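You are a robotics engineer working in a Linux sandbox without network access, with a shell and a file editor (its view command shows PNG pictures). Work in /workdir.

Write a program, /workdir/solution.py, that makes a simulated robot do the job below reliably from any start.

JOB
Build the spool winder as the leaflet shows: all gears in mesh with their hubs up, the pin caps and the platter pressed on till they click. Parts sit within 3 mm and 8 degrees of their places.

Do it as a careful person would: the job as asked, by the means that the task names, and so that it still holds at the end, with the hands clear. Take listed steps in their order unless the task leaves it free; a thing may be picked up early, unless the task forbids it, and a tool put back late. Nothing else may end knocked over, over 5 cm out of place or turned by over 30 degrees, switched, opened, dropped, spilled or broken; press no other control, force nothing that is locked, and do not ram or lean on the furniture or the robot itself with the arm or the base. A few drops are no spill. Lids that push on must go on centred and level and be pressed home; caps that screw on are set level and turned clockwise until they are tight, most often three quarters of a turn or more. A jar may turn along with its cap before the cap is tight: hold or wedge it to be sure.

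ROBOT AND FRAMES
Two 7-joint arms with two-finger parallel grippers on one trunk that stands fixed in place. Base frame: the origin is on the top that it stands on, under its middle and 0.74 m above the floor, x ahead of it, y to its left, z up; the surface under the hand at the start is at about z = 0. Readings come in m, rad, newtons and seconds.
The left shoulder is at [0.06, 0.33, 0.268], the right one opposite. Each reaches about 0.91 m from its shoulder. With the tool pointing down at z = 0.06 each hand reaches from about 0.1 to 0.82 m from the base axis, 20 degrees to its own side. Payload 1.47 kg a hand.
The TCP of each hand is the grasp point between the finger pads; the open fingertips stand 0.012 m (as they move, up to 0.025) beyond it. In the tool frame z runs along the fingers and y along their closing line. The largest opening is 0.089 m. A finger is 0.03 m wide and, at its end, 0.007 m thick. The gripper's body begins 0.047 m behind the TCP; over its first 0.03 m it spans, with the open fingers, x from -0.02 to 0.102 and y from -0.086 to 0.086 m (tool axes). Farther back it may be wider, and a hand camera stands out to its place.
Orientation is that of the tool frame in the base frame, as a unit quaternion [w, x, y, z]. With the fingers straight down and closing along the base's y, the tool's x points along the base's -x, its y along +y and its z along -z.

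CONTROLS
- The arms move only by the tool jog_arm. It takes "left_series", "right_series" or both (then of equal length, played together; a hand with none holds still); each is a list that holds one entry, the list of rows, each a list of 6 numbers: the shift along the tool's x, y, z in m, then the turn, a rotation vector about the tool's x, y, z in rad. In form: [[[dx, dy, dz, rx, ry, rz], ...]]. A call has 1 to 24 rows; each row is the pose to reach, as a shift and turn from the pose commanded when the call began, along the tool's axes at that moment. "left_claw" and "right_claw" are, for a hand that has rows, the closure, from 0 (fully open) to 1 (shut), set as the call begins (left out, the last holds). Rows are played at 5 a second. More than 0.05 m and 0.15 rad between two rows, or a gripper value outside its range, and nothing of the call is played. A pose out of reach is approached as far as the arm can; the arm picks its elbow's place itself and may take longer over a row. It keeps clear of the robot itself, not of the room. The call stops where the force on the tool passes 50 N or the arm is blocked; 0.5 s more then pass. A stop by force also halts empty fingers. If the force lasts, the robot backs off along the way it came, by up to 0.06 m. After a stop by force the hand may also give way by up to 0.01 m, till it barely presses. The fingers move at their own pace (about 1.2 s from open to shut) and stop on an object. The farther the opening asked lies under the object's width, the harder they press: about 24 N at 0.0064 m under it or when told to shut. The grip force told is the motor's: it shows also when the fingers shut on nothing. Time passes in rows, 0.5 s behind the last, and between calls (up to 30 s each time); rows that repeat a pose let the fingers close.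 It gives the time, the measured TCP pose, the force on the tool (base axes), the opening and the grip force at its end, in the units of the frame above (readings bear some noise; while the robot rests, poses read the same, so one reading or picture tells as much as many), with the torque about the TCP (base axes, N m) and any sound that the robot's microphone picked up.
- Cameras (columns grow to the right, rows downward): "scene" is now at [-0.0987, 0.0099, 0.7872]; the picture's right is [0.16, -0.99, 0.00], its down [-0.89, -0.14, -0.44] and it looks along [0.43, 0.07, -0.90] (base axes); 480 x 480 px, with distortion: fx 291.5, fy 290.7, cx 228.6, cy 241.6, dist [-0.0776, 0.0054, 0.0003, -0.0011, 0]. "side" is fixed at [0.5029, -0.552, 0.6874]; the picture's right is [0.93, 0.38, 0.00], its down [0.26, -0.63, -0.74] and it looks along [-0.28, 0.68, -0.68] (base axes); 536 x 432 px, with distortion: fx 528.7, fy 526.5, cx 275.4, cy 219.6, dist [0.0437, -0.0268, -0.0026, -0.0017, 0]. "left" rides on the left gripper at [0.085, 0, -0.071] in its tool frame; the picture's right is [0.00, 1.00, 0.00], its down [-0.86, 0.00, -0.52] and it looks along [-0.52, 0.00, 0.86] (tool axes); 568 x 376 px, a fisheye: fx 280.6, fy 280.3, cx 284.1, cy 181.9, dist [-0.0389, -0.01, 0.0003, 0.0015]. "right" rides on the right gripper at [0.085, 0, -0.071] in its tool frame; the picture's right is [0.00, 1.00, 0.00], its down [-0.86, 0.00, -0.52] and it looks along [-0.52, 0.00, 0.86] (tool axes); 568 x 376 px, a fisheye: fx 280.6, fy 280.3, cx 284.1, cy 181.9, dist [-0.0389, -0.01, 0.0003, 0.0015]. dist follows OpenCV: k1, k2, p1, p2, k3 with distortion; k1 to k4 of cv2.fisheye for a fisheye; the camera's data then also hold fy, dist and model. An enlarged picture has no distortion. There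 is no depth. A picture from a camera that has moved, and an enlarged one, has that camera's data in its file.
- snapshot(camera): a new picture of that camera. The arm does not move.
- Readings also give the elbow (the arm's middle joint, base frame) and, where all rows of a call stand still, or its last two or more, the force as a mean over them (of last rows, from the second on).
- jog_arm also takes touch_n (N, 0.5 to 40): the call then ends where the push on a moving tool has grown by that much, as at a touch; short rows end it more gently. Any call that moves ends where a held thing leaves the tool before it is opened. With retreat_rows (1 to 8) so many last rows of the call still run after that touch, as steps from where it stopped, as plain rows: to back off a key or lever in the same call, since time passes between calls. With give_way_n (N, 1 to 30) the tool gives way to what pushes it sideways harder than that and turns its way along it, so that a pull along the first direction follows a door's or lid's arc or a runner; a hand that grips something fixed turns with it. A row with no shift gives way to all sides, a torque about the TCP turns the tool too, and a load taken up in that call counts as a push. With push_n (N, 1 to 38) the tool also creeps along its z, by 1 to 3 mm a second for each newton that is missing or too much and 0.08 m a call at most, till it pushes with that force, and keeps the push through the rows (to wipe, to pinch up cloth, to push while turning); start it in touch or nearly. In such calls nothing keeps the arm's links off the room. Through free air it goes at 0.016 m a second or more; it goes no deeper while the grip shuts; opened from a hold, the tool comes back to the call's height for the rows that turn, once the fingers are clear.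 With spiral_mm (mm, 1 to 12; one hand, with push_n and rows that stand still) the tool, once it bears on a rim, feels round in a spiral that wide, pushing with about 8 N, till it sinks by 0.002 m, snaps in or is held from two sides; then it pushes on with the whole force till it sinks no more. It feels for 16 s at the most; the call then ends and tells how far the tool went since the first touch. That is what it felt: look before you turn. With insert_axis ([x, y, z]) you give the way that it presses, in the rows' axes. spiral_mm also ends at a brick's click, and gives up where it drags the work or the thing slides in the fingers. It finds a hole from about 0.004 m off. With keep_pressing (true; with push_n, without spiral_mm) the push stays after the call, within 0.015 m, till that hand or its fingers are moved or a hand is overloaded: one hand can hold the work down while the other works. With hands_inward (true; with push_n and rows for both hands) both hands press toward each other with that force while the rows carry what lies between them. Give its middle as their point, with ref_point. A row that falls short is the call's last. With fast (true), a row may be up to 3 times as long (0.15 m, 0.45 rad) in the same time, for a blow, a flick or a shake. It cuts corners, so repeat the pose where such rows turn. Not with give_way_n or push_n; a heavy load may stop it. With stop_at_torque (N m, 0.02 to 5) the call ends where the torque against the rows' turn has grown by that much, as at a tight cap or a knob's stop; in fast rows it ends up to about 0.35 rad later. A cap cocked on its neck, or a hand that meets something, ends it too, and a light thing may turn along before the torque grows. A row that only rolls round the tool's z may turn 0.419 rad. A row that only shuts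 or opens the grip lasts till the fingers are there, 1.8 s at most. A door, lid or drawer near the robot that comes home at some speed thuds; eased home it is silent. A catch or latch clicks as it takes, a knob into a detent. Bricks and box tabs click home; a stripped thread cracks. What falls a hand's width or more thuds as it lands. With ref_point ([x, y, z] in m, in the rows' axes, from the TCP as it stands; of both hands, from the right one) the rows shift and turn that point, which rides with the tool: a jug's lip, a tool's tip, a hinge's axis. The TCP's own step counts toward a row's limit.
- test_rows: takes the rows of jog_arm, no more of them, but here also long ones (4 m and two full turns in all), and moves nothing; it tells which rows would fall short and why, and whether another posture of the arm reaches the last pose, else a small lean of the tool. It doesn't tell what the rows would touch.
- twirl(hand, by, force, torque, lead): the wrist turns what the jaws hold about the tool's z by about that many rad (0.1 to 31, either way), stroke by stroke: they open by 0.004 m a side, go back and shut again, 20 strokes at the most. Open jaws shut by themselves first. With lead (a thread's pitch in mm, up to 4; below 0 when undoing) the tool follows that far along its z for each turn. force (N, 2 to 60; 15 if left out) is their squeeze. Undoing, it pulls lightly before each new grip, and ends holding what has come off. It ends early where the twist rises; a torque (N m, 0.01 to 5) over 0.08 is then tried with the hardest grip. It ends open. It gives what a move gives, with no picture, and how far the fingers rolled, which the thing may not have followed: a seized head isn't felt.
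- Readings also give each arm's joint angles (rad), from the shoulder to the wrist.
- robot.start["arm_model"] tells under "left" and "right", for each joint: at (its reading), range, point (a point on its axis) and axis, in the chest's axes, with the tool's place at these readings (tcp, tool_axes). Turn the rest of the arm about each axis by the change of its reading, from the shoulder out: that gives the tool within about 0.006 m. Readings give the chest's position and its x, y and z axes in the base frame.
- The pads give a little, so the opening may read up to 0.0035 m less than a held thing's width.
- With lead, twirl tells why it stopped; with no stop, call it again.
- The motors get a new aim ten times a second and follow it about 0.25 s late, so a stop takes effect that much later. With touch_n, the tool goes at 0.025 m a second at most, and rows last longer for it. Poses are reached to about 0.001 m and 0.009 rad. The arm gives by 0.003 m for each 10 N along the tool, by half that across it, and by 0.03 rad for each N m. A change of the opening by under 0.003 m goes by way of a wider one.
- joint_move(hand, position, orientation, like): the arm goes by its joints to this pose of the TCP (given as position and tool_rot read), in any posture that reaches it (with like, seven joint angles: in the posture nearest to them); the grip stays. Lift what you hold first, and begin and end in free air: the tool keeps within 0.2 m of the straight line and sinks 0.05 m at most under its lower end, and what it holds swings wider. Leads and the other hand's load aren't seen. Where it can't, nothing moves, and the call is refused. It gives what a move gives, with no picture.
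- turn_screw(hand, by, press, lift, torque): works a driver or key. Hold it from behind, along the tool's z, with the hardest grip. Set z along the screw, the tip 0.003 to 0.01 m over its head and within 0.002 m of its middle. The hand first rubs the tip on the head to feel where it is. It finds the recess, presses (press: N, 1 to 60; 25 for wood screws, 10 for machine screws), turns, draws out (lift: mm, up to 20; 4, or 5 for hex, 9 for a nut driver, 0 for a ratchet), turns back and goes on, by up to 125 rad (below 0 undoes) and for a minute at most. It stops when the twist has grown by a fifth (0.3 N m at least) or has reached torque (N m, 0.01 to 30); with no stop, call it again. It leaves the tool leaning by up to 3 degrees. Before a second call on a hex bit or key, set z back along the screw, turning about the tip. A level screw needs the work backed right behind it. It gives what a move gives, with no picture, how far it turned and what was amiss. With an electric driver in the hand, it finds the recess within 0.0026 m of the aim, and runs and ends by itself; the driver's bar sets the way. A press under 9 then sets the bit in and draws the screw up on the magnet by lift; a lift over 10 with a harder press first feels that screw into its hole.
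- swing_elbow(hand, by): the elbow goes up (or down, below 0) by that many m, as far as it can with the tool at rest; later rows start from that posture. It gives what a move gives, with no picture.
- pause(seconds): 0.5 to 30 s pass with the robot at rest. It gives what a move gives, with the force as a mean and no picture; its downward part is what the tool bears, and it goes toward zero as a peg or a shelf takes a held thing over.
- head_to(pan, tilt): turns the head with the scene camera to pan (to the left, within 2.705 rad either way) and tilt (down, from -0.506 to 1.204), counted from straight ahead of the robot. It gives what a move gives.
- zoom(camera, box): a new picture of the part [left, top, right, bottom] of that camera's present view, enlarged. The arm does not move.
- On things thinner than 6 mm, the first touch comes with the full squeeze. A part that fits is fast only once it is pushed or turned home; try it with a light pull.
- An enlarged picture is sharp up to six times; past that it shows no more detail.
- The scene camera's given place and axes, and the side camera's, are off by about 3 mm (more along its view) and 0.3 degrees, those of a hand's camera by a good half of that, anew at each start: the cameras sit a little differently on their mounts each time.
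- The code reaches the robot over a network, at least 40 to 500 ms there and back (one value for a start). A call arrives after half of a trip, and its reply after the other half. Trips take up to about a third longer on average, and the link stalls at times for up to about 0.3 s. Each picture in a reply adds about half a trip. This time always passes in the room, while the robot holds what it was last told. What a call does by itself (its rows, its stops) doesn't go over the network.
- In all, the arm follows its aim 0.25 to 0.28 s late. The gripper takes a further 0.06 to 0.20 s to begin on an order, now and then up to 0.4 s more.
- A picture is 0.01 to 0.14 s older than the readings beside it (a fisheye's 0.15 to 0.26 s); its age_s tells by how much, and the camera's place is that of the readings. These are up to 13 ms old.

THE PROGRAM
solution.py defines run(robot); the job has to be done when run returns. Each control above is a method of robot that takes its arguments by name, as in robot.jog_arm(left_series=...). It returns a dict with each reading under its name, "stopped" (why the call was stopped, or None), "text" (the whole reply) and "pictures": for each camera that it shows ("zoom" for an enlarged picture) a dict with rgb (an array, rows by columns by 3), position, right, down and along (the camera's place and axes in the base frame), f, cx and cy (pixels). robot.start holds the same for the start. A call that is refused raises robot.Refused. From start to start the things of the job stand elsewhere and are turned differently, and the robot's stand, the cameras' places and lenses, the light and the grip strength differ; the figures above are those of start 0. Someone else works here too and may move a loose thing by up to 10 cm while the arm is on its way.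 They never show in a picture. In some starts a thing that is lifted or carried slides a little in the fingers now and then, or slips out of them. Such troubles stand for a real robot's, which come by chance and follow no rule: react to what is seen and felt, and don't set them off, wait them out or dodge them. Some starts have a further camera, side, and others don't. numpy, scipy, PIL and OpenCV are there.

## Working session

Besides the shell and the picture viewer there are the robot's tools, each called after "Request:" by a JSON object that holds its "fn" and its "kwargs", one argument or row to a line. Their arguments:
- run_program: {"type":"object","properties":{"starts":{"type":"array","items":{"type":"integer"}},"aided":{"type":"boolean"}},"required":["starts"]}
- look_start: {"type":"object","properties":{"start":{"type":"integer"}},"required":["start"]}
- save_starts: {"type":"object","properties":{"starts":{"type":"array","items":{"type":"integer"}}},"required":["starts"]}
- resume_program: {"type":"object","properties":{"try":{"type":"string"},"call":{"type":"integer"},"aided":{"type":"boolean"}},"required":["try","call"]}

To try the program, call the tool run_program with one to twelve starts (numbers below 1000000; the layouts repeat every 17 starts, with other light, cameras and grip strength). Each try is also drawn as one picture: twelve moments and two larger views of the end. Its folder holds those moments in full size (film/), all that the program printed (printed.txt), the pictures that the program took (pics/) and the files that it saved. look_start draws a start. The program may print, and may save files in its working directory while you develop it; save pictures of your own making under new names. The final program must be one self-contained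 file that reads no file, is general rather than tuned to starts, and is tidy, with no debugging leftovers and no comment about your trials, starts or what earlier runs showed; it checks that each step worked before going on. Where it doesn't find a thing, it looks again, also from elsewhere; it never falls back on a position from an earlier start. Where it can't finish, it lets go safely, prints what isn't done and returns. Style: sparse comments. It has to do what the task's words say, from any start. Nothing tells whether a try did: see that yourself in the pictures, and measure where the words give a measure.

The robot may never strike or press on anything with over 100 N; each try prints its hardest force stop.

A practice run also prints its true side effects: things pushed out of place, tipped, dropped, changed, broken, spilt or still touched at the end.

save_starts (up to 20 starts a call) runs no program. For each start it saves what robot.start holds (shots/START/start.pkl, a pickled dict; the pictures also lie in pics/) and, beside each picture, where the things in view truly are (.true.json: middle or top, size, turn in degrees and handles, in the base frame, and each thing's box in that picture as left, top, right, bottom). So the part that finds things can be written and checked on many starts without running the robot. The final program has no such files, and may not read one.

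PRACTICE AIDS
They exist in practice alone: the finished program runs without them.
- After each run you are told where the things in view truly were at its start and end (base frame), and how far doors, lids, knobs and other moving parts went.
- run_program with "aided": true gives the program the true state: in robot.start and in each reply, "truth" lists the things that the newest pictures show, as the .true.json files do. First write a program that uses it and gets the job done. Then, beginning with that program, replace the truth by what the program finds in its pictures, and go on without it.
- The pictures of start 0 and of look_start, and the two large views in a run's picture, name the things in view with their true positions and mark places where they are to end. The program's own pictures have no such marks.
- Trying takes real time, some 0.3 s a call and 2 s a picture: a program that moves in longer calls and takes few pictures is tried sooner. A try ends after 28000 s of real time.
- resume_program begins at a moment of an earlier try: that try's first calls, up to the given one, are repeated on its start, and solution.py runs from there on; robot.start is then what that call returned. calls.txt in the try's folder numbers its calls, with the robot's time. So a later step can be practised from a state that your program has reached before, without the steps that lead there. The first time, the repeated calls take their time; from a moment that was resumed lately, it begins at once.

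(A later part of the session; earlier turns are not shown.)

Request:
{"fn": "run_program", "kwargs": {
  "starts": [34,35,36,37,41,42],
  "aided": true
}}

```text
start 34: the program ran to its end; ended at 158 s after 156 calls; force stops 0; side effects: none; picture: runs/019_start34/film.png
truly, at the start (base frame, m): winder base middle [0.309, 0.028, 0.041], turned 131.0 degrees; sun gear middle [0.227, -0.131, 0.01], turned 107.0 degrees; bronze bush middle [0.146, -0.238, 0.01], turned -35.0 degrees; planet gear middle [0.451, 0.047, 0.01], turned -19.0 degrees; bronze bush middle [0.118, 0.001, 0.01], turned -107.0 degrees; planet gear middle [0.233, -0.227, 0.01], turned 93.0 degrees; bronze bush middle [0.227, 0.208, 0.01], turned 23.0 degrees; planet gear middle [0.365, -0.154, 0.01], turned -165.0 degrees; ring gear middle [0.132, 0.212, 0.017], turned 8.0 degrees; pin cap middle [0.129, -0.043, 0.006], turned -74.0 degrees; pin cap middle [0.181, -0.032, 0.006], turned 52.0 degrees; pin cap middle [0.412, 0.158, 0.006], turned 168.0 degrees; spool platter middle [0.365, 0.301, 0.024], turned -1.0 degrees; spool winder leaflet middle [0.592, 0.111, 0.133], turned -90.0 degrees; radio module middle [0.353, -0.332, 0.019], turned -96.0 degrees
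truly, at the end (base frame, m): winder base middle [0.309, 0.028, 0.041], turned 131.0 degrees; sun gear middle [0.306, 0.024, 0.064], turned 176.0 degrees; bronze bush middle [0.146, -0.238, 0.01], turned -35.0 degrees; planet gear middle [0.451, 0.047, 0.01], turned -19.0 degrees; bronze bush middle [0.3, 0.054, 0.064], turned 174.0 degrees; planet gear middle [0.233, -0.227, 0.01], turned 93.0 degrees; bronze bush middle [0.283, 0.005, 0.064], turned 49.0 degrees; planet gear middle [0.365, -0.154, 0.01], turned -165.0 degrees; ring gear middle [0.132, 0.212, 0.017], turned 8.0 degrees; pin cap middle [0.129, -0.043, 0.006], turned -74.0 degrees; pin cap middle [0.181, -0.032, 0.006], turned 52.0 degrees; pin cap middle [0.412, 0.158, 0.006], turned 168.0 degrees; spool platter middle [0.365, 0.301, 0.024], turned -1.0 degrees; spool winder leaflet middle [0.592, 0.111, 0.133], turned -90.0 degrees
[102] bush: no way was found for the left arm
[110] bush: no way was found for the left arm
[118] bush: no way was found for the left arm
[126] bush: no way was found for the left arm
[134] bush: no way was found for the left arm
[141] bush: no way was found for the left arm
[148] bush: no way was found for the left arm
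[156] bush: no way was found for the left arm
[156] not done: 1 x bush
[156] not done: 3 x planet gear
[156] not done: 3 x pin cap
[156] not done: 1 x ring gear
[156] not done: 1 x platter
[156] calls 156 time 157.4 cpu 24

start 35: the program ran to its end; ended at 550 s after 402 calls; force stops 0; side effects: none; picture: runs/019_start35/film.png
truly, at the start (base frame, m): winder base middle [0.377, 0.386, 0.041], turned 5.0 degrees; sun gear middle [0.414, 0.105, 0.01], turned 70.0 degrees; bronze bush middle [0.392, 0.181, 0.01], turned 150.0 degrees; planet gear middle [0.112, 0.121, 0.01], turned -112.0 degrees; bronze bush middle [0.21, 0.322, 0.01], turned 104.0 degrees; planet gear middle [0.495, 0.34, 0.01], turned 22.0 degrees; bronze bush middle [0.212, 0.354, 0.01], turned 127.0 degrees; planet gear middle [0.456, 0.233, 0.01], turned 5.0 degrees; ring gear middle [0.165, 0.486, 0.017], turned -38.0 degrees; pin cap middle [0.173, 0.212, 0.006], turned -63.0 degrees; pin cap middle [0.31, 0.147, 0.006], turned -5.0 degrees; pin cap middle [0.279, 0.096, 0.006], turned 142.0 degrees; spool platter middle [0.369, 0.588, 0.024], turned -61.0 degrees; radio module middle [0.403, -0.082, 0.019], turned -96.0 degrees; relay middle [0.403, -0.139, 0.012], turned -83.0 degrees; control board middle [0.293, -0.164, 0.014], turned -88.0 degrees
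truly, at the end (base frame, m): winder base middle [0.379, 0.386, 0.041], turned 5.0 degrees; sun gear middle [0.379, 0.391, 0.064], turned 140.0 degrees; bronze bush middle [0.406, 0.379, 0.064], turned 118.0 degrees; planet gear middle [0.355, 0.374, 0.064], turned -145.0 degrees; bronze bush middle [0.355, 0.374, 0.064], turned -85.0 degrees; planet gear middle [0.377, 0.421, 0.064], turned 90.0 degrees; bronze bush middle [0.377, 0.421, 0.064], turned 134.0 degrees; planet gear middle [0.405, 0.379, 0.064], turned 123.0 degrees; ring gear middle [0.381, 0.391, 0.071], turned 169.0 degrees; pin cap middle [0.354, 0.374, 0.08], turned -103.0 degrees; pin cap middle [0.406, 0.379, 0.08], turned 104.0 degrees; pin cap middle [0.376, 0.421, 0.08], turned 12.0 degrees; spool platter middle [0.381, 0.391, 0.106], turned -115.0 degrees; spool winder leaflet middle [0.637, 0.314, 0.133], turned -92.0 degrees
[258] pin cap: the pin cap does not sit in the fingers as it did
[263] pin cap: the pin cap does not sit in the fingers as it did
[350] ring gear: no way was found for the left arm
[350] ring gear: no way was found for the left arm
[350] ring gear: no way was found for the left arm
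[350] ring gear: no way was found for the left arm
[350] ring gear: no way was found for the left arm
[402] calls 402 time 549.7 cpu 131

start 36: the program ran to its end; ended at 455 s after 301 calls; force stops 0; side effects: none; picture: runs/019_start36/film.png
truly, at the start (base frame, m): winder base middle [0.289, 0.177, 0.041], turned -178.0 degrees; sun gear middle [0.252, -0.09, 0.01], turned -147.0 degrees; bronze bush middle [0.216, -0.041, 0.01], turned -75.0 degrees; planet gear middle [0.405, -0.178, 0.01], turned -16.0 degrees; bronze bush middle [0.372, 0.037, 0.01], turned -81.0 degrees; planet gear middle [0.162, 0.177, 0.01], turned 7.0 degrees; bronze bush middle [0.588, -0.086, 0.01], turned -6.0 degrees; planet gear middle [0.431, 0.008, 0.01], turned 7.0 degrees; ring gear middle [0.219, 0.37, 0.017], turned 126.0 degrees; pin cap middle [0.419, 0.073, 0.006], turned 53.0 degrees; pin cap middle [0.357, -0.083, 0.006], turned 104.0 degrees; pin cap middle [0.224, 0.063, 0.006], turned -67.0 degrees; spool platter middle [0.38, 0.367, 0.024], turned -169.0 degrees; spool winder leaflet middle [0.636, 0.156, 0.133], turned -88.0 degrees; radio module middle [0.403, -0.282, 0.019], turned -96.0 degrees; relay middle [0.403, -0.339, 0.012], turned -83.0 degrees
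truly, at the end (base frame, m): winder base middle [0.29, 0.177, 0.041], turned -178.0 degrees; sun gear middle [0.29, 0.172, 0.064], turned 164.0 degrees; bronze bush middle [0.315, 0.188, 0.064], turned -141.0 degrees; planet gear middle [0.316, 0.188, 0.064], turned -57.0 degrees; bronze bush middle [0.291, 0.143, 0.064], turned 21.0 degrees; planet gear middle [0.264, 0.186, 0.064], turned 153.0 degrees; bronze bush middle [0.264, 0.186, 0.064], turned 60.0 degrees; planet gear middle [0.292, 0.143, 0.064], turned 156.0 degrees; ring gear middle [0.292, 0.172, 0.071], turned 168.0 degrees; pin cap middle [0.315, 0.189, 0.08], turned 100.0 degrees; pin cap middle [0.291, 0.142, 0.08], turned -118.0 degrees; pin cap middle [0.263, 0.186, 0.08], turned -5.0 degrees; spool platter middle [0.292, 0.172, 0.106], turned -178.0 degrees; spool winder leaflet middle [0.636, 0.156, 0.133], turned -88.0 degrees
[301] calls 301 time 454.4 cpu 73

start 37: the program ran to its end; ended at 512 s after 314 calls; force stops 0; side effects: none; picture: runs/019_start37/film.png
truly, at the start (base frame, m): winder base middle [0.145, -0.087, 0.041], turned 172.0 degrees; sun gear middle [0.575, -0.158, 0.01], turned -114.0 degrees; bronze bush middle [0.393, 0.054, 0.01], turned -136.0 degrees; planet gear middle [0.335, 0.203, 0.01], turned -61.0 degrees; bronze bush middle [0.235, 0.116, 0.01], turned 161.0 degrees; planet gear middle [0.395, -0.215, 0.01], turned -137.0 degrees; bronze bush middle [0.241, -0.265, 0.01], turned -67.0 degrees; planet gear middle [0.325, -0.019, 0.01], turned -161.0 degrees; ring gear middle [0.274, 0.345, 0.017], turned 145.0 degrees; pin cap middle [0.379, 0.091, 0.006], turned -35.0 degrees; pin cap middle [0.433, 0.065, 0.006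], turned -35.0 degrees; pin cap middle [0.452, 0.006, 0.006], turned -146.0 degrees; spool platter middle [0.444, 0.322, 0.024], turned 162.0 degrees; spool winder leaflet middle [0.647, 0.106, 0.133], turned -88.0 degrees; radio module middle [0.403, -0.332, 0.019], turned -96.0 degrees; relay middle [0.403, -0.389, 0.012], turned -83.0 degrees
truly, at the end (base frame, m): winder base middle [0.146, -0.088, 0.041], turned 172.0 degrees; sun gear middle [0.146, -0.093, 0.064], turned 6.0 degrees; bronze bush middle [0.141, -0.123, 0.064], turned -180.0 degrees; planet gear middle [0.122, -0.075, 0.064], turned 174.0 degrees; bronze bush middle [0.122, -0.075, 0.064], turned 43.0 degrees; planet gear middle [0.141, -0.123, 0.064], turned 83.0 degrees; bronze bush middle [0.173, -0.082, 0.064], turned 27.0 degrees; planet gear middle [0.174, -0.083, 0.064], turned -71.0 degrees; ring gear middle [0.146, -0.095, 0.071], turned 107.0 degrees; pin cap middle [0.122, -0.075, 0.08], turned -133.0 degrees; pin cap middle [0.141, -0.123, 0.08], turned 17.0 degrees; pin cap middle [0.173, -0.082, 0.08], turned 116.0 degrees; spool platter middle [0.146, -0.095, 0.106], turned 173.0 degrees; radio module middle [0.403, -0.332, 0.019], turned -96.0 degrees; control board middle [0.293, -0.414, 0.014], turned -88.0 degrees; relay middle [0.403, -0.389, 0.012], turned -83.0 degrees
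[40] sun gear: the sun gear is no longer where it was
[314] calls 314 time 511.6 cpu 74

start 41: the program did not end by itself; ended at 292 s after 236 calls; force stops 0; side effects: sw planet is still touched; picture: runs/019_start41/film.png
truly, at the start (base frame, m): winder base middle [0.209, 0.162, 0.041], turned 172.0 degrees; sun gear middle [0.311, -0.259, 0.01], turned -169.0 degrees; bronze bush middle [0.372, 0.028, 0.01], turned -141.0 degrees; planet gear middle [0.084, -0.01, 0.01], turned -15.0 degrees; bronze bush middle [0.298, -0.208, 0.01], turned -114.0 degrees; planet gear middle [0.311, 0.0, 0.01], turned 81.0 degrees; bronze bush middle [0.388, 0.166, 0.01], turned 119.0 degrees; planet gear middle [0.331, 0.189, 0.01], turned -144.0 degrees; ring gear middle [0.241, 0.37, 0.017], turned 127.0 degrees; pin cap middle [0.332, -0.164, 0.006], turned 99.0 degrees; pin cap middle [0.094, 0.153, 0.006], turned 103.0 degrees; pin cap middle [0.229, 0.021, 0.006], turned -133.0 degrees; spool platter middle [0.398, 0.294, 0.024], turned 90.0 degrees; spool winder leaflet middle [0.592, 0.111, 0.133], turned -90.0 degrees
truly, at the end (base frame, m): winder base middle [0.209, 0.162, 0.041], turned 172.0 degrees; sun gear middle [0.208, 0.157, 0.064], turned -82.0 degrees; bronze bush middle [0.205, 0.128, 0.064], turned 155.0 degrees; planet gear middle [0.185, 0.175, 0.064], turned -130.0 degrees; bronze bush middle [0.185, 0.175, 0.064], turned -153.0 degrees; planet gear middle [0.205, 0.128, 0.064], turned -128.0 degrees; bronze bush middle [0.237, 0.169, 0.064], turned 95.0 degrees; planet gear middle [0.237, 0.169, 0.064], turned -131.0 degrees; ring gear middle [0.241, 0.37, 0.017], turned 127.0 degrees; pin cap middle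 [0.332, -0.164, 0.006], turned 99.0 degrees; pin cap middle [0.094, 0.153, 0.006], turned 103.0 degrees; pin cap middle [0.229, 0.021, 0.006], turned -133.0 degrees; spool platter middle [0.398, 0.294, 0.024], turned 90.0 degrees; spool winder leaflet middle [0.592, 0.111, 0.133], turned -90.0 degrees
[105] bush: the bush is no longer where it was

start 42: the program ran to its end; ended at 713 s after 560 calls; force stops 0; side effects: none; picture: runs/019_start42/film.png
truly, at the start (base frame, m): winder base middle [0.226, 0.372, 0.041], turned -150.0 degrees; sun gear middle [0.064, 0.144, 0.01], turned 164.0 degrees; bronze bush middle [0.405, 0.082, 0.01], turned 6.0 degrees; planet gear middle [0.365, 0.197, 0.01], turned -80.0 degrees; bronze bush middle [0.358, 0.291, 0.01], turned -25.0 degrees; planet gear middle [0.442, 0.267, 0.01], turned 167.0 degrees; bronze bush middle [0.515, 0.357, 0.01], turned -53.0 degrees; planet gear middle [0.175, 0.083, 0.01], turned 138.0 degrees; ring gear middle [0.232, 0.582, 0.017], turned 21.0 degrees; pin cap middle [0.264, 0.203, 0.006], turned -28.0 degrees; pin cap middle [0.475, 0.175, 0.006], turned 9.0 degrees; pin cap middle [0.428, 0.157, 0.006], turned 126.0 degrees; spool platter middle [0.435, 0.505, 0.024], turned 107.0 degrees; radio module middle [0.403, -0.082, 0.019], turned -96.0 degrees; relay middle [0.403, -0.139, 0.012], turned -83.0 degrees; control board middle [0.293, -0.164, 0.014], turned -88.0 degrees
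truly, at the end (base frame, m): winder base middle [0.226, 0.372, 0.041], turned -150.0 degrees; sun gear middle [0.229, 0.367, 0.064], turned 20.0 degrees; bronze bush middle [0.244, 0.394, 0.064], turned 166.0 degrees; planet gear middle [0.244, 0.341, 0.064], turned 117.0 degrees; bronze bush middle [0.199, 0.368, 0.064], turned 37.0 degrees; planet gear middle [0.244, 0.394, 0.064], turned -7.0 degrees; bronze bush middle [0.244, 0.341, 0.064], turned -55.0 degrees; planet gear middle [0.199, 0.368, 0.064], turned -125.0 degrees; ring gear middle [0.229, 0.368, 0.071], turned 3.0 degrees; pin cap middle [0.199, 0.367, 0.08], turned 47.0 degrees; pin cap middle [0.244, 0.342, 0.08], turned -128.0 degrees; pin cap middle [0.244, 0.393, 0.08], turned -43.0 degrees; spool platter middle [0.229, 0.368, 0.106], turned 90.0 degrees; spool winder leaflet middle [0.65, 0.381, 0.133], turned -90.0 degrees
[46] sun gear: no way was found for the left arm
[58] sun gear: no way was found for the left arm
[65] sun gear: no way was found for the left arm
[77] sun gear: no way was found for the left arm
[87] sun gear: no way was found for the left arm
[94] sun gear: no way was found for the left arm
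[347] pin cap: the pin cap is no longer where it was
[539] platter: the platter is not home
[560] calls 560 time 712.3 cpu 90
```

```bash
cd /workdir && ls && wc -l src/*.py && ls runs | tail -20
```

```text
__pycache__
build.sh
dev
exp
pics
runs
shots
solution.py
src
start0
tools
v
   96 src/00_head.py
  157 src/10_shapes.py
  138 src/20_fit.py
  145 src/30_kin.py
  109 src/40_arm.py
   95 src/45_find.py
  124 src/50_bench.py
  138 src/60_survey.py
  235 src/70_job.py
 1237 total
008_start9
009_start9
010_start9
011_start9
012_start9
013_start9
014_start9
015_start9
016_start9
017_start9
018_start17
018_start18
018_start22
018_start24
019_start34
019_start35
019_start36
019_start37
019_start41
019_start42
```

```bash
cd /workdir && cat src/00_head.py src/10_shapes.py src/20_fit.py
```

```text
"""Builds the spool winder: sun gear, bushes, planets, pin caps, ring gear, platter."""

import re
from collections import namedtuple
from contextlib import suppress
from itertools import islice, product

import cv2
import numpy as np
from scipy.spatial import ConvexHull
from scipy.spatial.distance import cdist
from scipy.spatial.transform import Rotation

MM = 0.001
X, Y, Z = np.eye(3)


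class Trouble(Exception):
    """A step did not work."""


class Refusal(Trouble):
    """The robot declined a move."""


# ---------------------------------------------------------------- poses (4 x 4)


def wrap(angle, period=2 * np.pi):
    return (angle + period / 2) % period - period / 2


def norm(v):
    return np.linalg.norm(v, axis=-1)


def heading(angle):
    return np.stack([np.cos(angle), np.sin(angle), np.zeros_like(angle)], -1)


def bearing(v):
    return np.arctan2(v[..., 1], v[..., 0])


def shift(v):
    pose = np.eye(4)
    pose[:3, 3] = v
    return pose


def turn(rotvec):
    pose = np.eye(4)
    pose[:3, :3] = cv2.Rodrigues(np.asarray(rotvec, float))[0]
    return pose


def turn_about(point, rotvec):
    return shift(point) @ turn(rotvec) @ shift(-point)


def inverse(pose):
    out = np.eye(4)
    out[:3, :3] = pose[:3, :3].T
    out[:3, 3] = -pose[:3, 3] @ pose[:3, :3]
    return out


def apply(pose, points):
    return points @ pose[:3, :3].T + pose[:3, 3]


def origin(pose):
    return pose[:3, 3].copy()


def rotvec_of(pose):
    return Rotation.from_matrix(pose[:3, :3]).as_rotvec()


def yaw_of(pose):
    return bearing(pose[:3, 0])


def tilt_of(pose):
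    return np.arccos(np.clip(pose[2, 2], -1, 1))


def upright(point, yaw=0.0):
    return shift(point) @ turn(Z * yaw)


def downward(point, yaw, pitch=0.0):
    """Tool pose with the fingers down and the hand camera on the side that yaw points to."""
    return upright(point, yaw) @ turn(X * np.pi) @ turn(Y * pitch)


# ---------------------------------------------------------------- shapes (given in mm)


def along_line(a, b, step):
    n = max(1, round(norm(b - a) / step))
    points = a + np.outer((np.arange(n) + 0.5) / n, b - a)
    return np.hstack([points, np.tile((b - a) / norm(b - a), (n, 1))])


class Lathe:
    """A turned solid, from its (radius, height) outline."""

    CELL = 0.1 * MM

    def __init__(self, outline, centre=(0, 0, 0)):
        self.outline = np.array(outline) * MM
        self.centre = np.array(centre, float)
        cells = np.round(self.outline / self.CELL).astype(np.int32)
        section = np.zeros(cells.max(0)[::-1] + 3, np.uint8)
        self.section = cv2.erode(cv2.fillPoly(section, [cells], 1), np.ones((3, 3))) > 0
        self.section[0] = False

    def edges(self, eye, step):
        eye, found = eye - self.centre, []
        for (r, z), (r1, z1) in zip(self.outline, np.roll(self.outline, -1, 0)):
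            if r > 0:
                a = np.linspace(0, 2 * np.pi, max(16, round(2 * np.pi * r / step)), endpoint=False)
                found.append(np.hstack([heading(a) * r + Z * z, heading(a + np.pi / 2)]))
            if z1 > z and r > 0:
                cos = (r + (r1 - r) * (eye[2] - z) / (z1 - z)) / (norm(eye[:2]) + 1e-9)
                for side in (1, -1) if abs(cos) < 1 else ():
                    out = heading(bearing(eye) + side * np.arccos(cos))
                    found.append(along_line(out * r + Z * z, out * r1 + Z * z1, step))
        return np.vstack(found) + np.r_[self.centre, 0, 0, 0]

    def contains(self, points):
        points = (points - self.centre) / self.CELL
        row = np.clip(points[:, 2] + 0.5, 0, self.section.shape[0] - 1)
        column = np.minimum(np.hypot(points[:, 0], points[:, 1]) + 0.5, self.section.shape[1] - 1)
        return self.section[row.astype(int), column.astype(int)]


class Block:
    """A convex solid, repeated count times round the z axis."""

    def __init__(self, corners, count=1):
        hull = ConvexHull(np.array(list(corners)) * MM)
        self.planes, self.pitch = np.unique(hull.equations.round(6), axis=0), 2 * np.pi / count
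        sharp = [
            hull.points[np.intersect1d(hull.simplices[i], hull.simplices[j])]
            for i, neighbours in enumerate(hull.neighbors)
            for j in neighbours
            if i < j and hull.equations[i, :3] @ hull.equations[j, :3] < 0.8
        ]
        self.lines = [apply(turn(Z * k * self.pitch), line) for k in range(count) for line in sharp]
        self.samples = {}

    def edges(self, _eye, step):
        if step not in self.samples:
            self.samples[step] = np.vstack([along_line(a, b, step) for a, b in self.lines])
        return self.samples[step]

    def contains(self, points):
        folded = heading(wrap(bearing(points), self.pitch)) * norm(points[:, :2])[:, None] + points * Z
        return (folded @ self.planes[:, :3].T + self.planes[:, 3] < -0.05 * MM).all(1)


class Slab:
    """A square block with a rounded rim, which shows a sharp edge only where it turns from the eye."""

    def __init__(self, half, height, rounding):
        self.core, self.rounding = np.array([half - rounding, 0, height - rounding]), rounding

    def edges(self, eye, step):
        found = []
        for side in (turn(Z * k * np.pi / 2) for k in range(4)):
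            sight = self.core - apply(inverse(side), eye)
            if sight[0] > -self.rounding:
                middle = self.core + self.rounding * np.cross(sight, Y) / norm(sight[::2])
                found.append(along_line(*apply(side, middle + np.outer((-1, 1), Y * self.core[0])), step))
        return np.vstack(found)

    def contains(self, points):
        return (abs(points) < self.core[[0, 0, 2]] + self.rounding / 2).all(1)


class Shape:
    """A rigid thing that stands on z = 0 and looks the same after a turn by pitch.

    bulk lists the (radius, height) of cylinders that enclose it. hold tells how it is gripped: the
    width between the pads, the height of the fingertips and their distance from its axis.
    """

    def __init__(self, name, pieces, bulk, hold, count=0):
        self.name, self.pieces, self.bulk = name, pieces, np.array(bulk) * MM
        self.radius, self.height = self.bulk.max(0)
        self.grip_width, self.grip_height, self.grip_offset = np.array(hold) * MM
        self.pitch = 2 * np.pi / count if count else 0.0
        self.middle = Z * self.height / 2
        self.reach = np.hypot(self.radius, self.height / 2)

    def edges(self, pose, eye, screens=()):
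        """Points and tangents, in the shape's frame, of the edges that show from eye."""
        local = apply(inverse(pose), eye)
        edges = np.vstack([piece.edges(local, min(self.radius / 12, 2.5 * MM)) for piece in self.pieces])
        for shape, at in [(self, pose), *screens]:
            edges = edges[~shape.hides(at, apply(pose, edges[:, :3]), eye)]
        return edges

    def hides(self, pose, points, eye):
        points, eye = apply(inverse(pose), points), apply(inverse(pose), eye)
        rays = (eye - points) / norm(eye - points)[:, None]
        nearest = ((self.middle - points) * rays).sum(1)
        hidden = norm(points + rays * np.maximum(nearest, 0)[:, None] - self.middle) < self.reach
        depth = np.maximum(nearest[hidden, None] - self.reach, 0.3 * MM) + 2 * self.reach * np.linspace(0, 1, 60) ** 1.5
        probes = (points[hidden, None] + rays[hidden, None] * depth[..., None]).reshape(-1, 3)
        inside = (probes[:, 2] > 0) & (probes[:, 2] < self.height) & (norm(probes[:, :2]) < self.radius)
        inside[inside] = np.any([piece.contains(probes[inside]) for piece in self.pieces], 0)
        hidden[hidden] = inside.reshape(depth.shape).any(1)
        return hidden


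def tube(bore, radius, low, high, bevel):
    return Lathe([(bore, low), (radius, low), (radius, high - bevel), (radius - bevel, high),
                  (bore + bevel, high), (bore, high - bevel)])


def teeth(flank, count, eaves, ridge):
    """Teeth with a roof-shaped top, from the (radius, half width) points of a flank."""
    corners = [(r, side * w, z) for r, w in flank for side in (1, -1) for z in (0, eaves)]
    return Block(corners + [(flank[0][0], 0, ridge), (flank[-1][0], 0, ridge)], count)


def gear(name, bore, hub):
    body = Lathe([(hub, 0), (11.6, 0), (11.6, 8.3), (10.9, 9), (hub, 9)])
    pieces = [tube(bore, hub, 9, 19, 0.7), body, teeth([(10.5, 1), (14.8, 1.4), (17.25, 0.45)], 12, 7.3, 9.1)]
    return Shape(name, pieces, [(17.5, 9), (hub, 19)], (2 * hub, 11, 0), 12)


DECK, DECK_HALF, PIN_TOP = 54 * MM, 66 * MM, 81 * MM
PINS = heading(np.radians([60, 180, 300])) * 30 * MM

BASE = Shape("base", [Slab(DECK_HALF, DECK, 2 * MM), Lathe([(0, 54), (2.5, 54), (2.5, 70.6), (1.5, 72), (0, 72)]),
                      *[Lathe([(0, 54), (4, 54), (4, 79), (2.7, 81), (0, 81)], pin) for pin in PINS]],
             [(94, 54), (34, 81)], (8, 60, 30), 1)
SUN = gear("sun gear", 2.85, 8)
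PLANET = gear("planet gear", 6.35, 10.5)
BUSH = Shape("bush", [tube(4.4, 5.9, 0, 20, 0.4)], [(6, 20)], (12, 10, 0))
CAP = Shape("pin cap", [Lathe([(0, 0), (9, 0), (9, 8.75), (9, 10.75), (8, 12), (0, 12)])], [(9, 12)], (18, 3, 0))
RING = Shape("ring gear", [tube(47.9, 53.6, 0, 34, 0.7), teeth([(43.15, 1.2), (48.2, 2.15)], 36, 8.2, 10.75)],
             [(54, 34)], (8, 20, 49.5), 36)
PLATTER = Shape("platter", [Lathe([(43.75, 6.5), (61, 6.5), (61, 9), (43.75, 9)]),
                            Lathe([(0, 9), (25, 9), (25, 40), (20.7, 48), (0, 48)]),
                            Block(product((20, 45), (-5, 5), (6.5, 9)), 6)],
                [(61, 9), (25, 48)], (50, 18, 0), 6)


# ---------------------------------------------------------------- fitting shapes to pictures

CONTRAST = 0.1


class View:
    """An enlarged picture; screens are the (shape, pose) of things that may hide others in it."""

    def __init__(self, picture, pose, screens=()):
        self.rgb, self.pose, self.screens = np.asarray(picture["rgb"]), pose, list(screens)
        self.focal, self.centre = picture["f"], np.array([picture["cx"], picture["cy"]])
        self.log = np.log(self.rgb.astype(np.float32) + 12)
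        self.slopes = {}

    def project(self, points):
        local = apply(inverse(self.pose), points)
        return local[..., :2] / np.maximum(local[..., 2:], MM) * self.focal + self.centre

    def on_level(self, pixels, z):
        """Where the rays through these pixels meet the height z."""
        flat = (np.asarray(pixels, float) - self.centre) / self.focal
        rays = np.concatenate([flat, np.ones_like(flat[..., :1])], -1) @ self.pose[:3, :3].T
        return origin(self.pose) + rays * (z - self.pose[2, 3]) / np.minimum(rays[..., 2:], -1e-3)

    def shows(self, pixels, border=4):
        return ((pixels > border) & (pixels < np.array(self.rgb.shape[1::-1]) - 1 - border)).all(-1)

    def pixel_size(self, point):
        return max(apply(inverse(self.pose), point)[2], 0.02) / self.focal

    def slope(self, blur):
        """Colour gradient along columns and rows, scaled to the height of a step edge."""
        if blur not in self.slopes:
            smooth = cv2.GaussianBlur(self.log, (0, 0), blur)
            self.slopes[blur] = [cv2.Sobel(smooth, -1, *d, scale=0.31 * np.hypot(blur, 1)) for d in ((1, 0), (0, 1))]
        return self.slopes[blur]

    def outline(self, shape, pose):
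        """The visible edge points of a shape, with their pixels and their normals in the picture."""
        edges = shape.edges(pose, origin(self.pose), [s for s in self.screens if not same_thing(s, shape, pose)])
        pixels = self.project(apply(pose, edges[:, :3]))
        ahead = self.project(apply(pose, edges[:, :3] + 0.1 * MM * edges[:, 3:])) - pixels
        normals = ahead[:, ::-1] * [1, -1] / (norm(ahead)[:, None] + 1e-12)
        seen = self.shows(pixels)
        return edges[seen, :3], pixels[seen], normals[seen]


def same_thing(screen, shape, pose):
    return screen[0] is shape and norm(origin(screen[1]) - origin(pose)) < 1.4 * shape.radius


def camera_pose(picture):
    pose = shift(picture["position"])
    pose[:3, :3] = Rotation.from_matrix(np.array([picture[k] for k in ("right", "down", "along")]).T).as_matrix()
    return pose


def sample(image, pixels):
    return cv2.remap(image, pixels.astype(np.float32), None, cv2.INTER_LINEAR)


def search(view, shape, pose, span, swing=0.0, ways=(X, Y)):
    """The pose within span along two ways, and within swing about its axis, whose outline fits best."""
    size = view.pixel_size(origin(pose))
    blur = round(max(1.2, span / size / 10), 1)
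    gx, gy = view.slope(blur)
    power = (gx * gx + gy * gy).sum(2) + CONTRAST**2
    lie = np.dstack([(gx * gx - gy * gy).sum(2) / power, 2 * (gx * gy).sum(2) / power])
    steps = np.linspace(-span, span, 2 * int(np.ceil(span / size / blur)) + 1)
    moves = np.array(list(product(steps, steps)))
    turns = int(min(8, np.ceil(swing * shape.radius / size / blur / 1.5)))
    best = (-1, pose)
    for angle in np.linspace(-swing, swing, 2 * turns + 1):
        trial = pose @ turn(Z * angle)
        points, pixels, normals = view.outline(shape, trial)
        if len(points) < 20:
            continue
        flow = np.array([view.project(apply(trial, points) + way * MM) - pixels for way in ways]) / MM
        seen = sample(lie, pixels + np.tensordot(moves, flow, 1))
        wanted = np.stack([normals[:, 0] ** 2 - normals[:, 1] ** 2, 2 * normals.prod(1)], 1)
        scores = seen.reshape(len(moves), -1) @ wanted.ravel().astype(np.float32) / len(points)
        if scores.max() > best[0]:
            best = (scores.max(), shift(moves[scores.argmax()] @ np.array(ways)) @ trial)
    if blur > 2.5:
        return search(view, shape, best[1], 2 * blur * size, min(swing, 3 * blur * size / shape.radius), ways)
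    return best[1]


def match_edges(view, shape, pose, reach):
    """Pairs each outline point with the picture's nearest edge; the weights tell how clear that is."""
    points, pixels, normals = view.outline(shape, pose)
    if len(points) < 20:
        return points, pixels, normals, np.zeros(len(points))
    offsets = np.arange(-reach - 0.5, reach + 1, 0.5)
    gx, gy = (sample(g, pixels[:, None] + normals[:, None] * offsets[:, None]) for g in view.slope(1.0))
    nx, ny = normals.T[:, :, None, None]
    across, along = norm(gx * nx + gy * ny), norm(gx * ny - gy * nx)[:, 1:-1]
    before, here, after = across[:, :-2], across[:, 1:-1], across[:, 2:]
    clear = np.maximum(here**2 - 4 * along**2, 0) / (here**2 + CONTRAST**2) * (here >= before) * (here > after)
    peak = offsets[1:-1] + 0.25 * np.clip((after - before) / np.maximum(2 * here - before - after, 1e-6), -1, 1)
    pick = np.arange(len(points)), (clear * np.exp(-1.5 * (peak / reach) ** 2)).argmax(1)
    return points, pixels + normals * peak[pick][:, None], normals, clear[pick]


def refine(view, shape, pose, spread):
    """Least-squares fit; spread tells how far the pose may be off along and about x, y and z.

    Returns the pose and the share of the outline that lies on edges.
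    """
    pivot, x = apply(pose, shape.middle), np.zeros(6)

    def posed(x):
        move = x * spread
        return shift(move[:3]) @ turn_about(pivot, move[3:]) @ pose

    def misses(x):
        return ((view.project(apply(posed(x), points)) - pixels) * normals).sum(1)

    for reach in (4, 3, 2, 2):
        points, pixels, normals, clear = match_edges(view, shape, posed(x), reach)
        for _ in range(3):
            miss = misses(x)
            slopes = np.array([misses(x + 0.01 * unit) - miss for unit in np.eye(6)]) / 0.01
            weighted = slopes * clear / (1 + (3 * miss / reach) ** 2) / 10
            x = x - np.linalg.solve(weighted @ slopes.T + np.eye(6), weighted @ miss + x)
    return posed(x), (clear * np.exp(-0.5 * (misses(x) / 1.2) ** 2)).sum() / max(len(clear), 20)


def leeway(shape, across=3 * MM, height=0.0, tilt=0.0):
    return np.array([across, across, height, tilt, tilt, 0.1 if shape.pitch else 0])


def locate(view, shape, pose, span, swing=None, height=0.3 * MM):
    """Finds a resting thing near a pose; returns its pose and the quality of the fit."""
    pose = search(view, shape, pose, span, shape.pitch / 2 if swing is None else swing)
    return refine(view, shape, pose, leeway(shape, height=height))
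```

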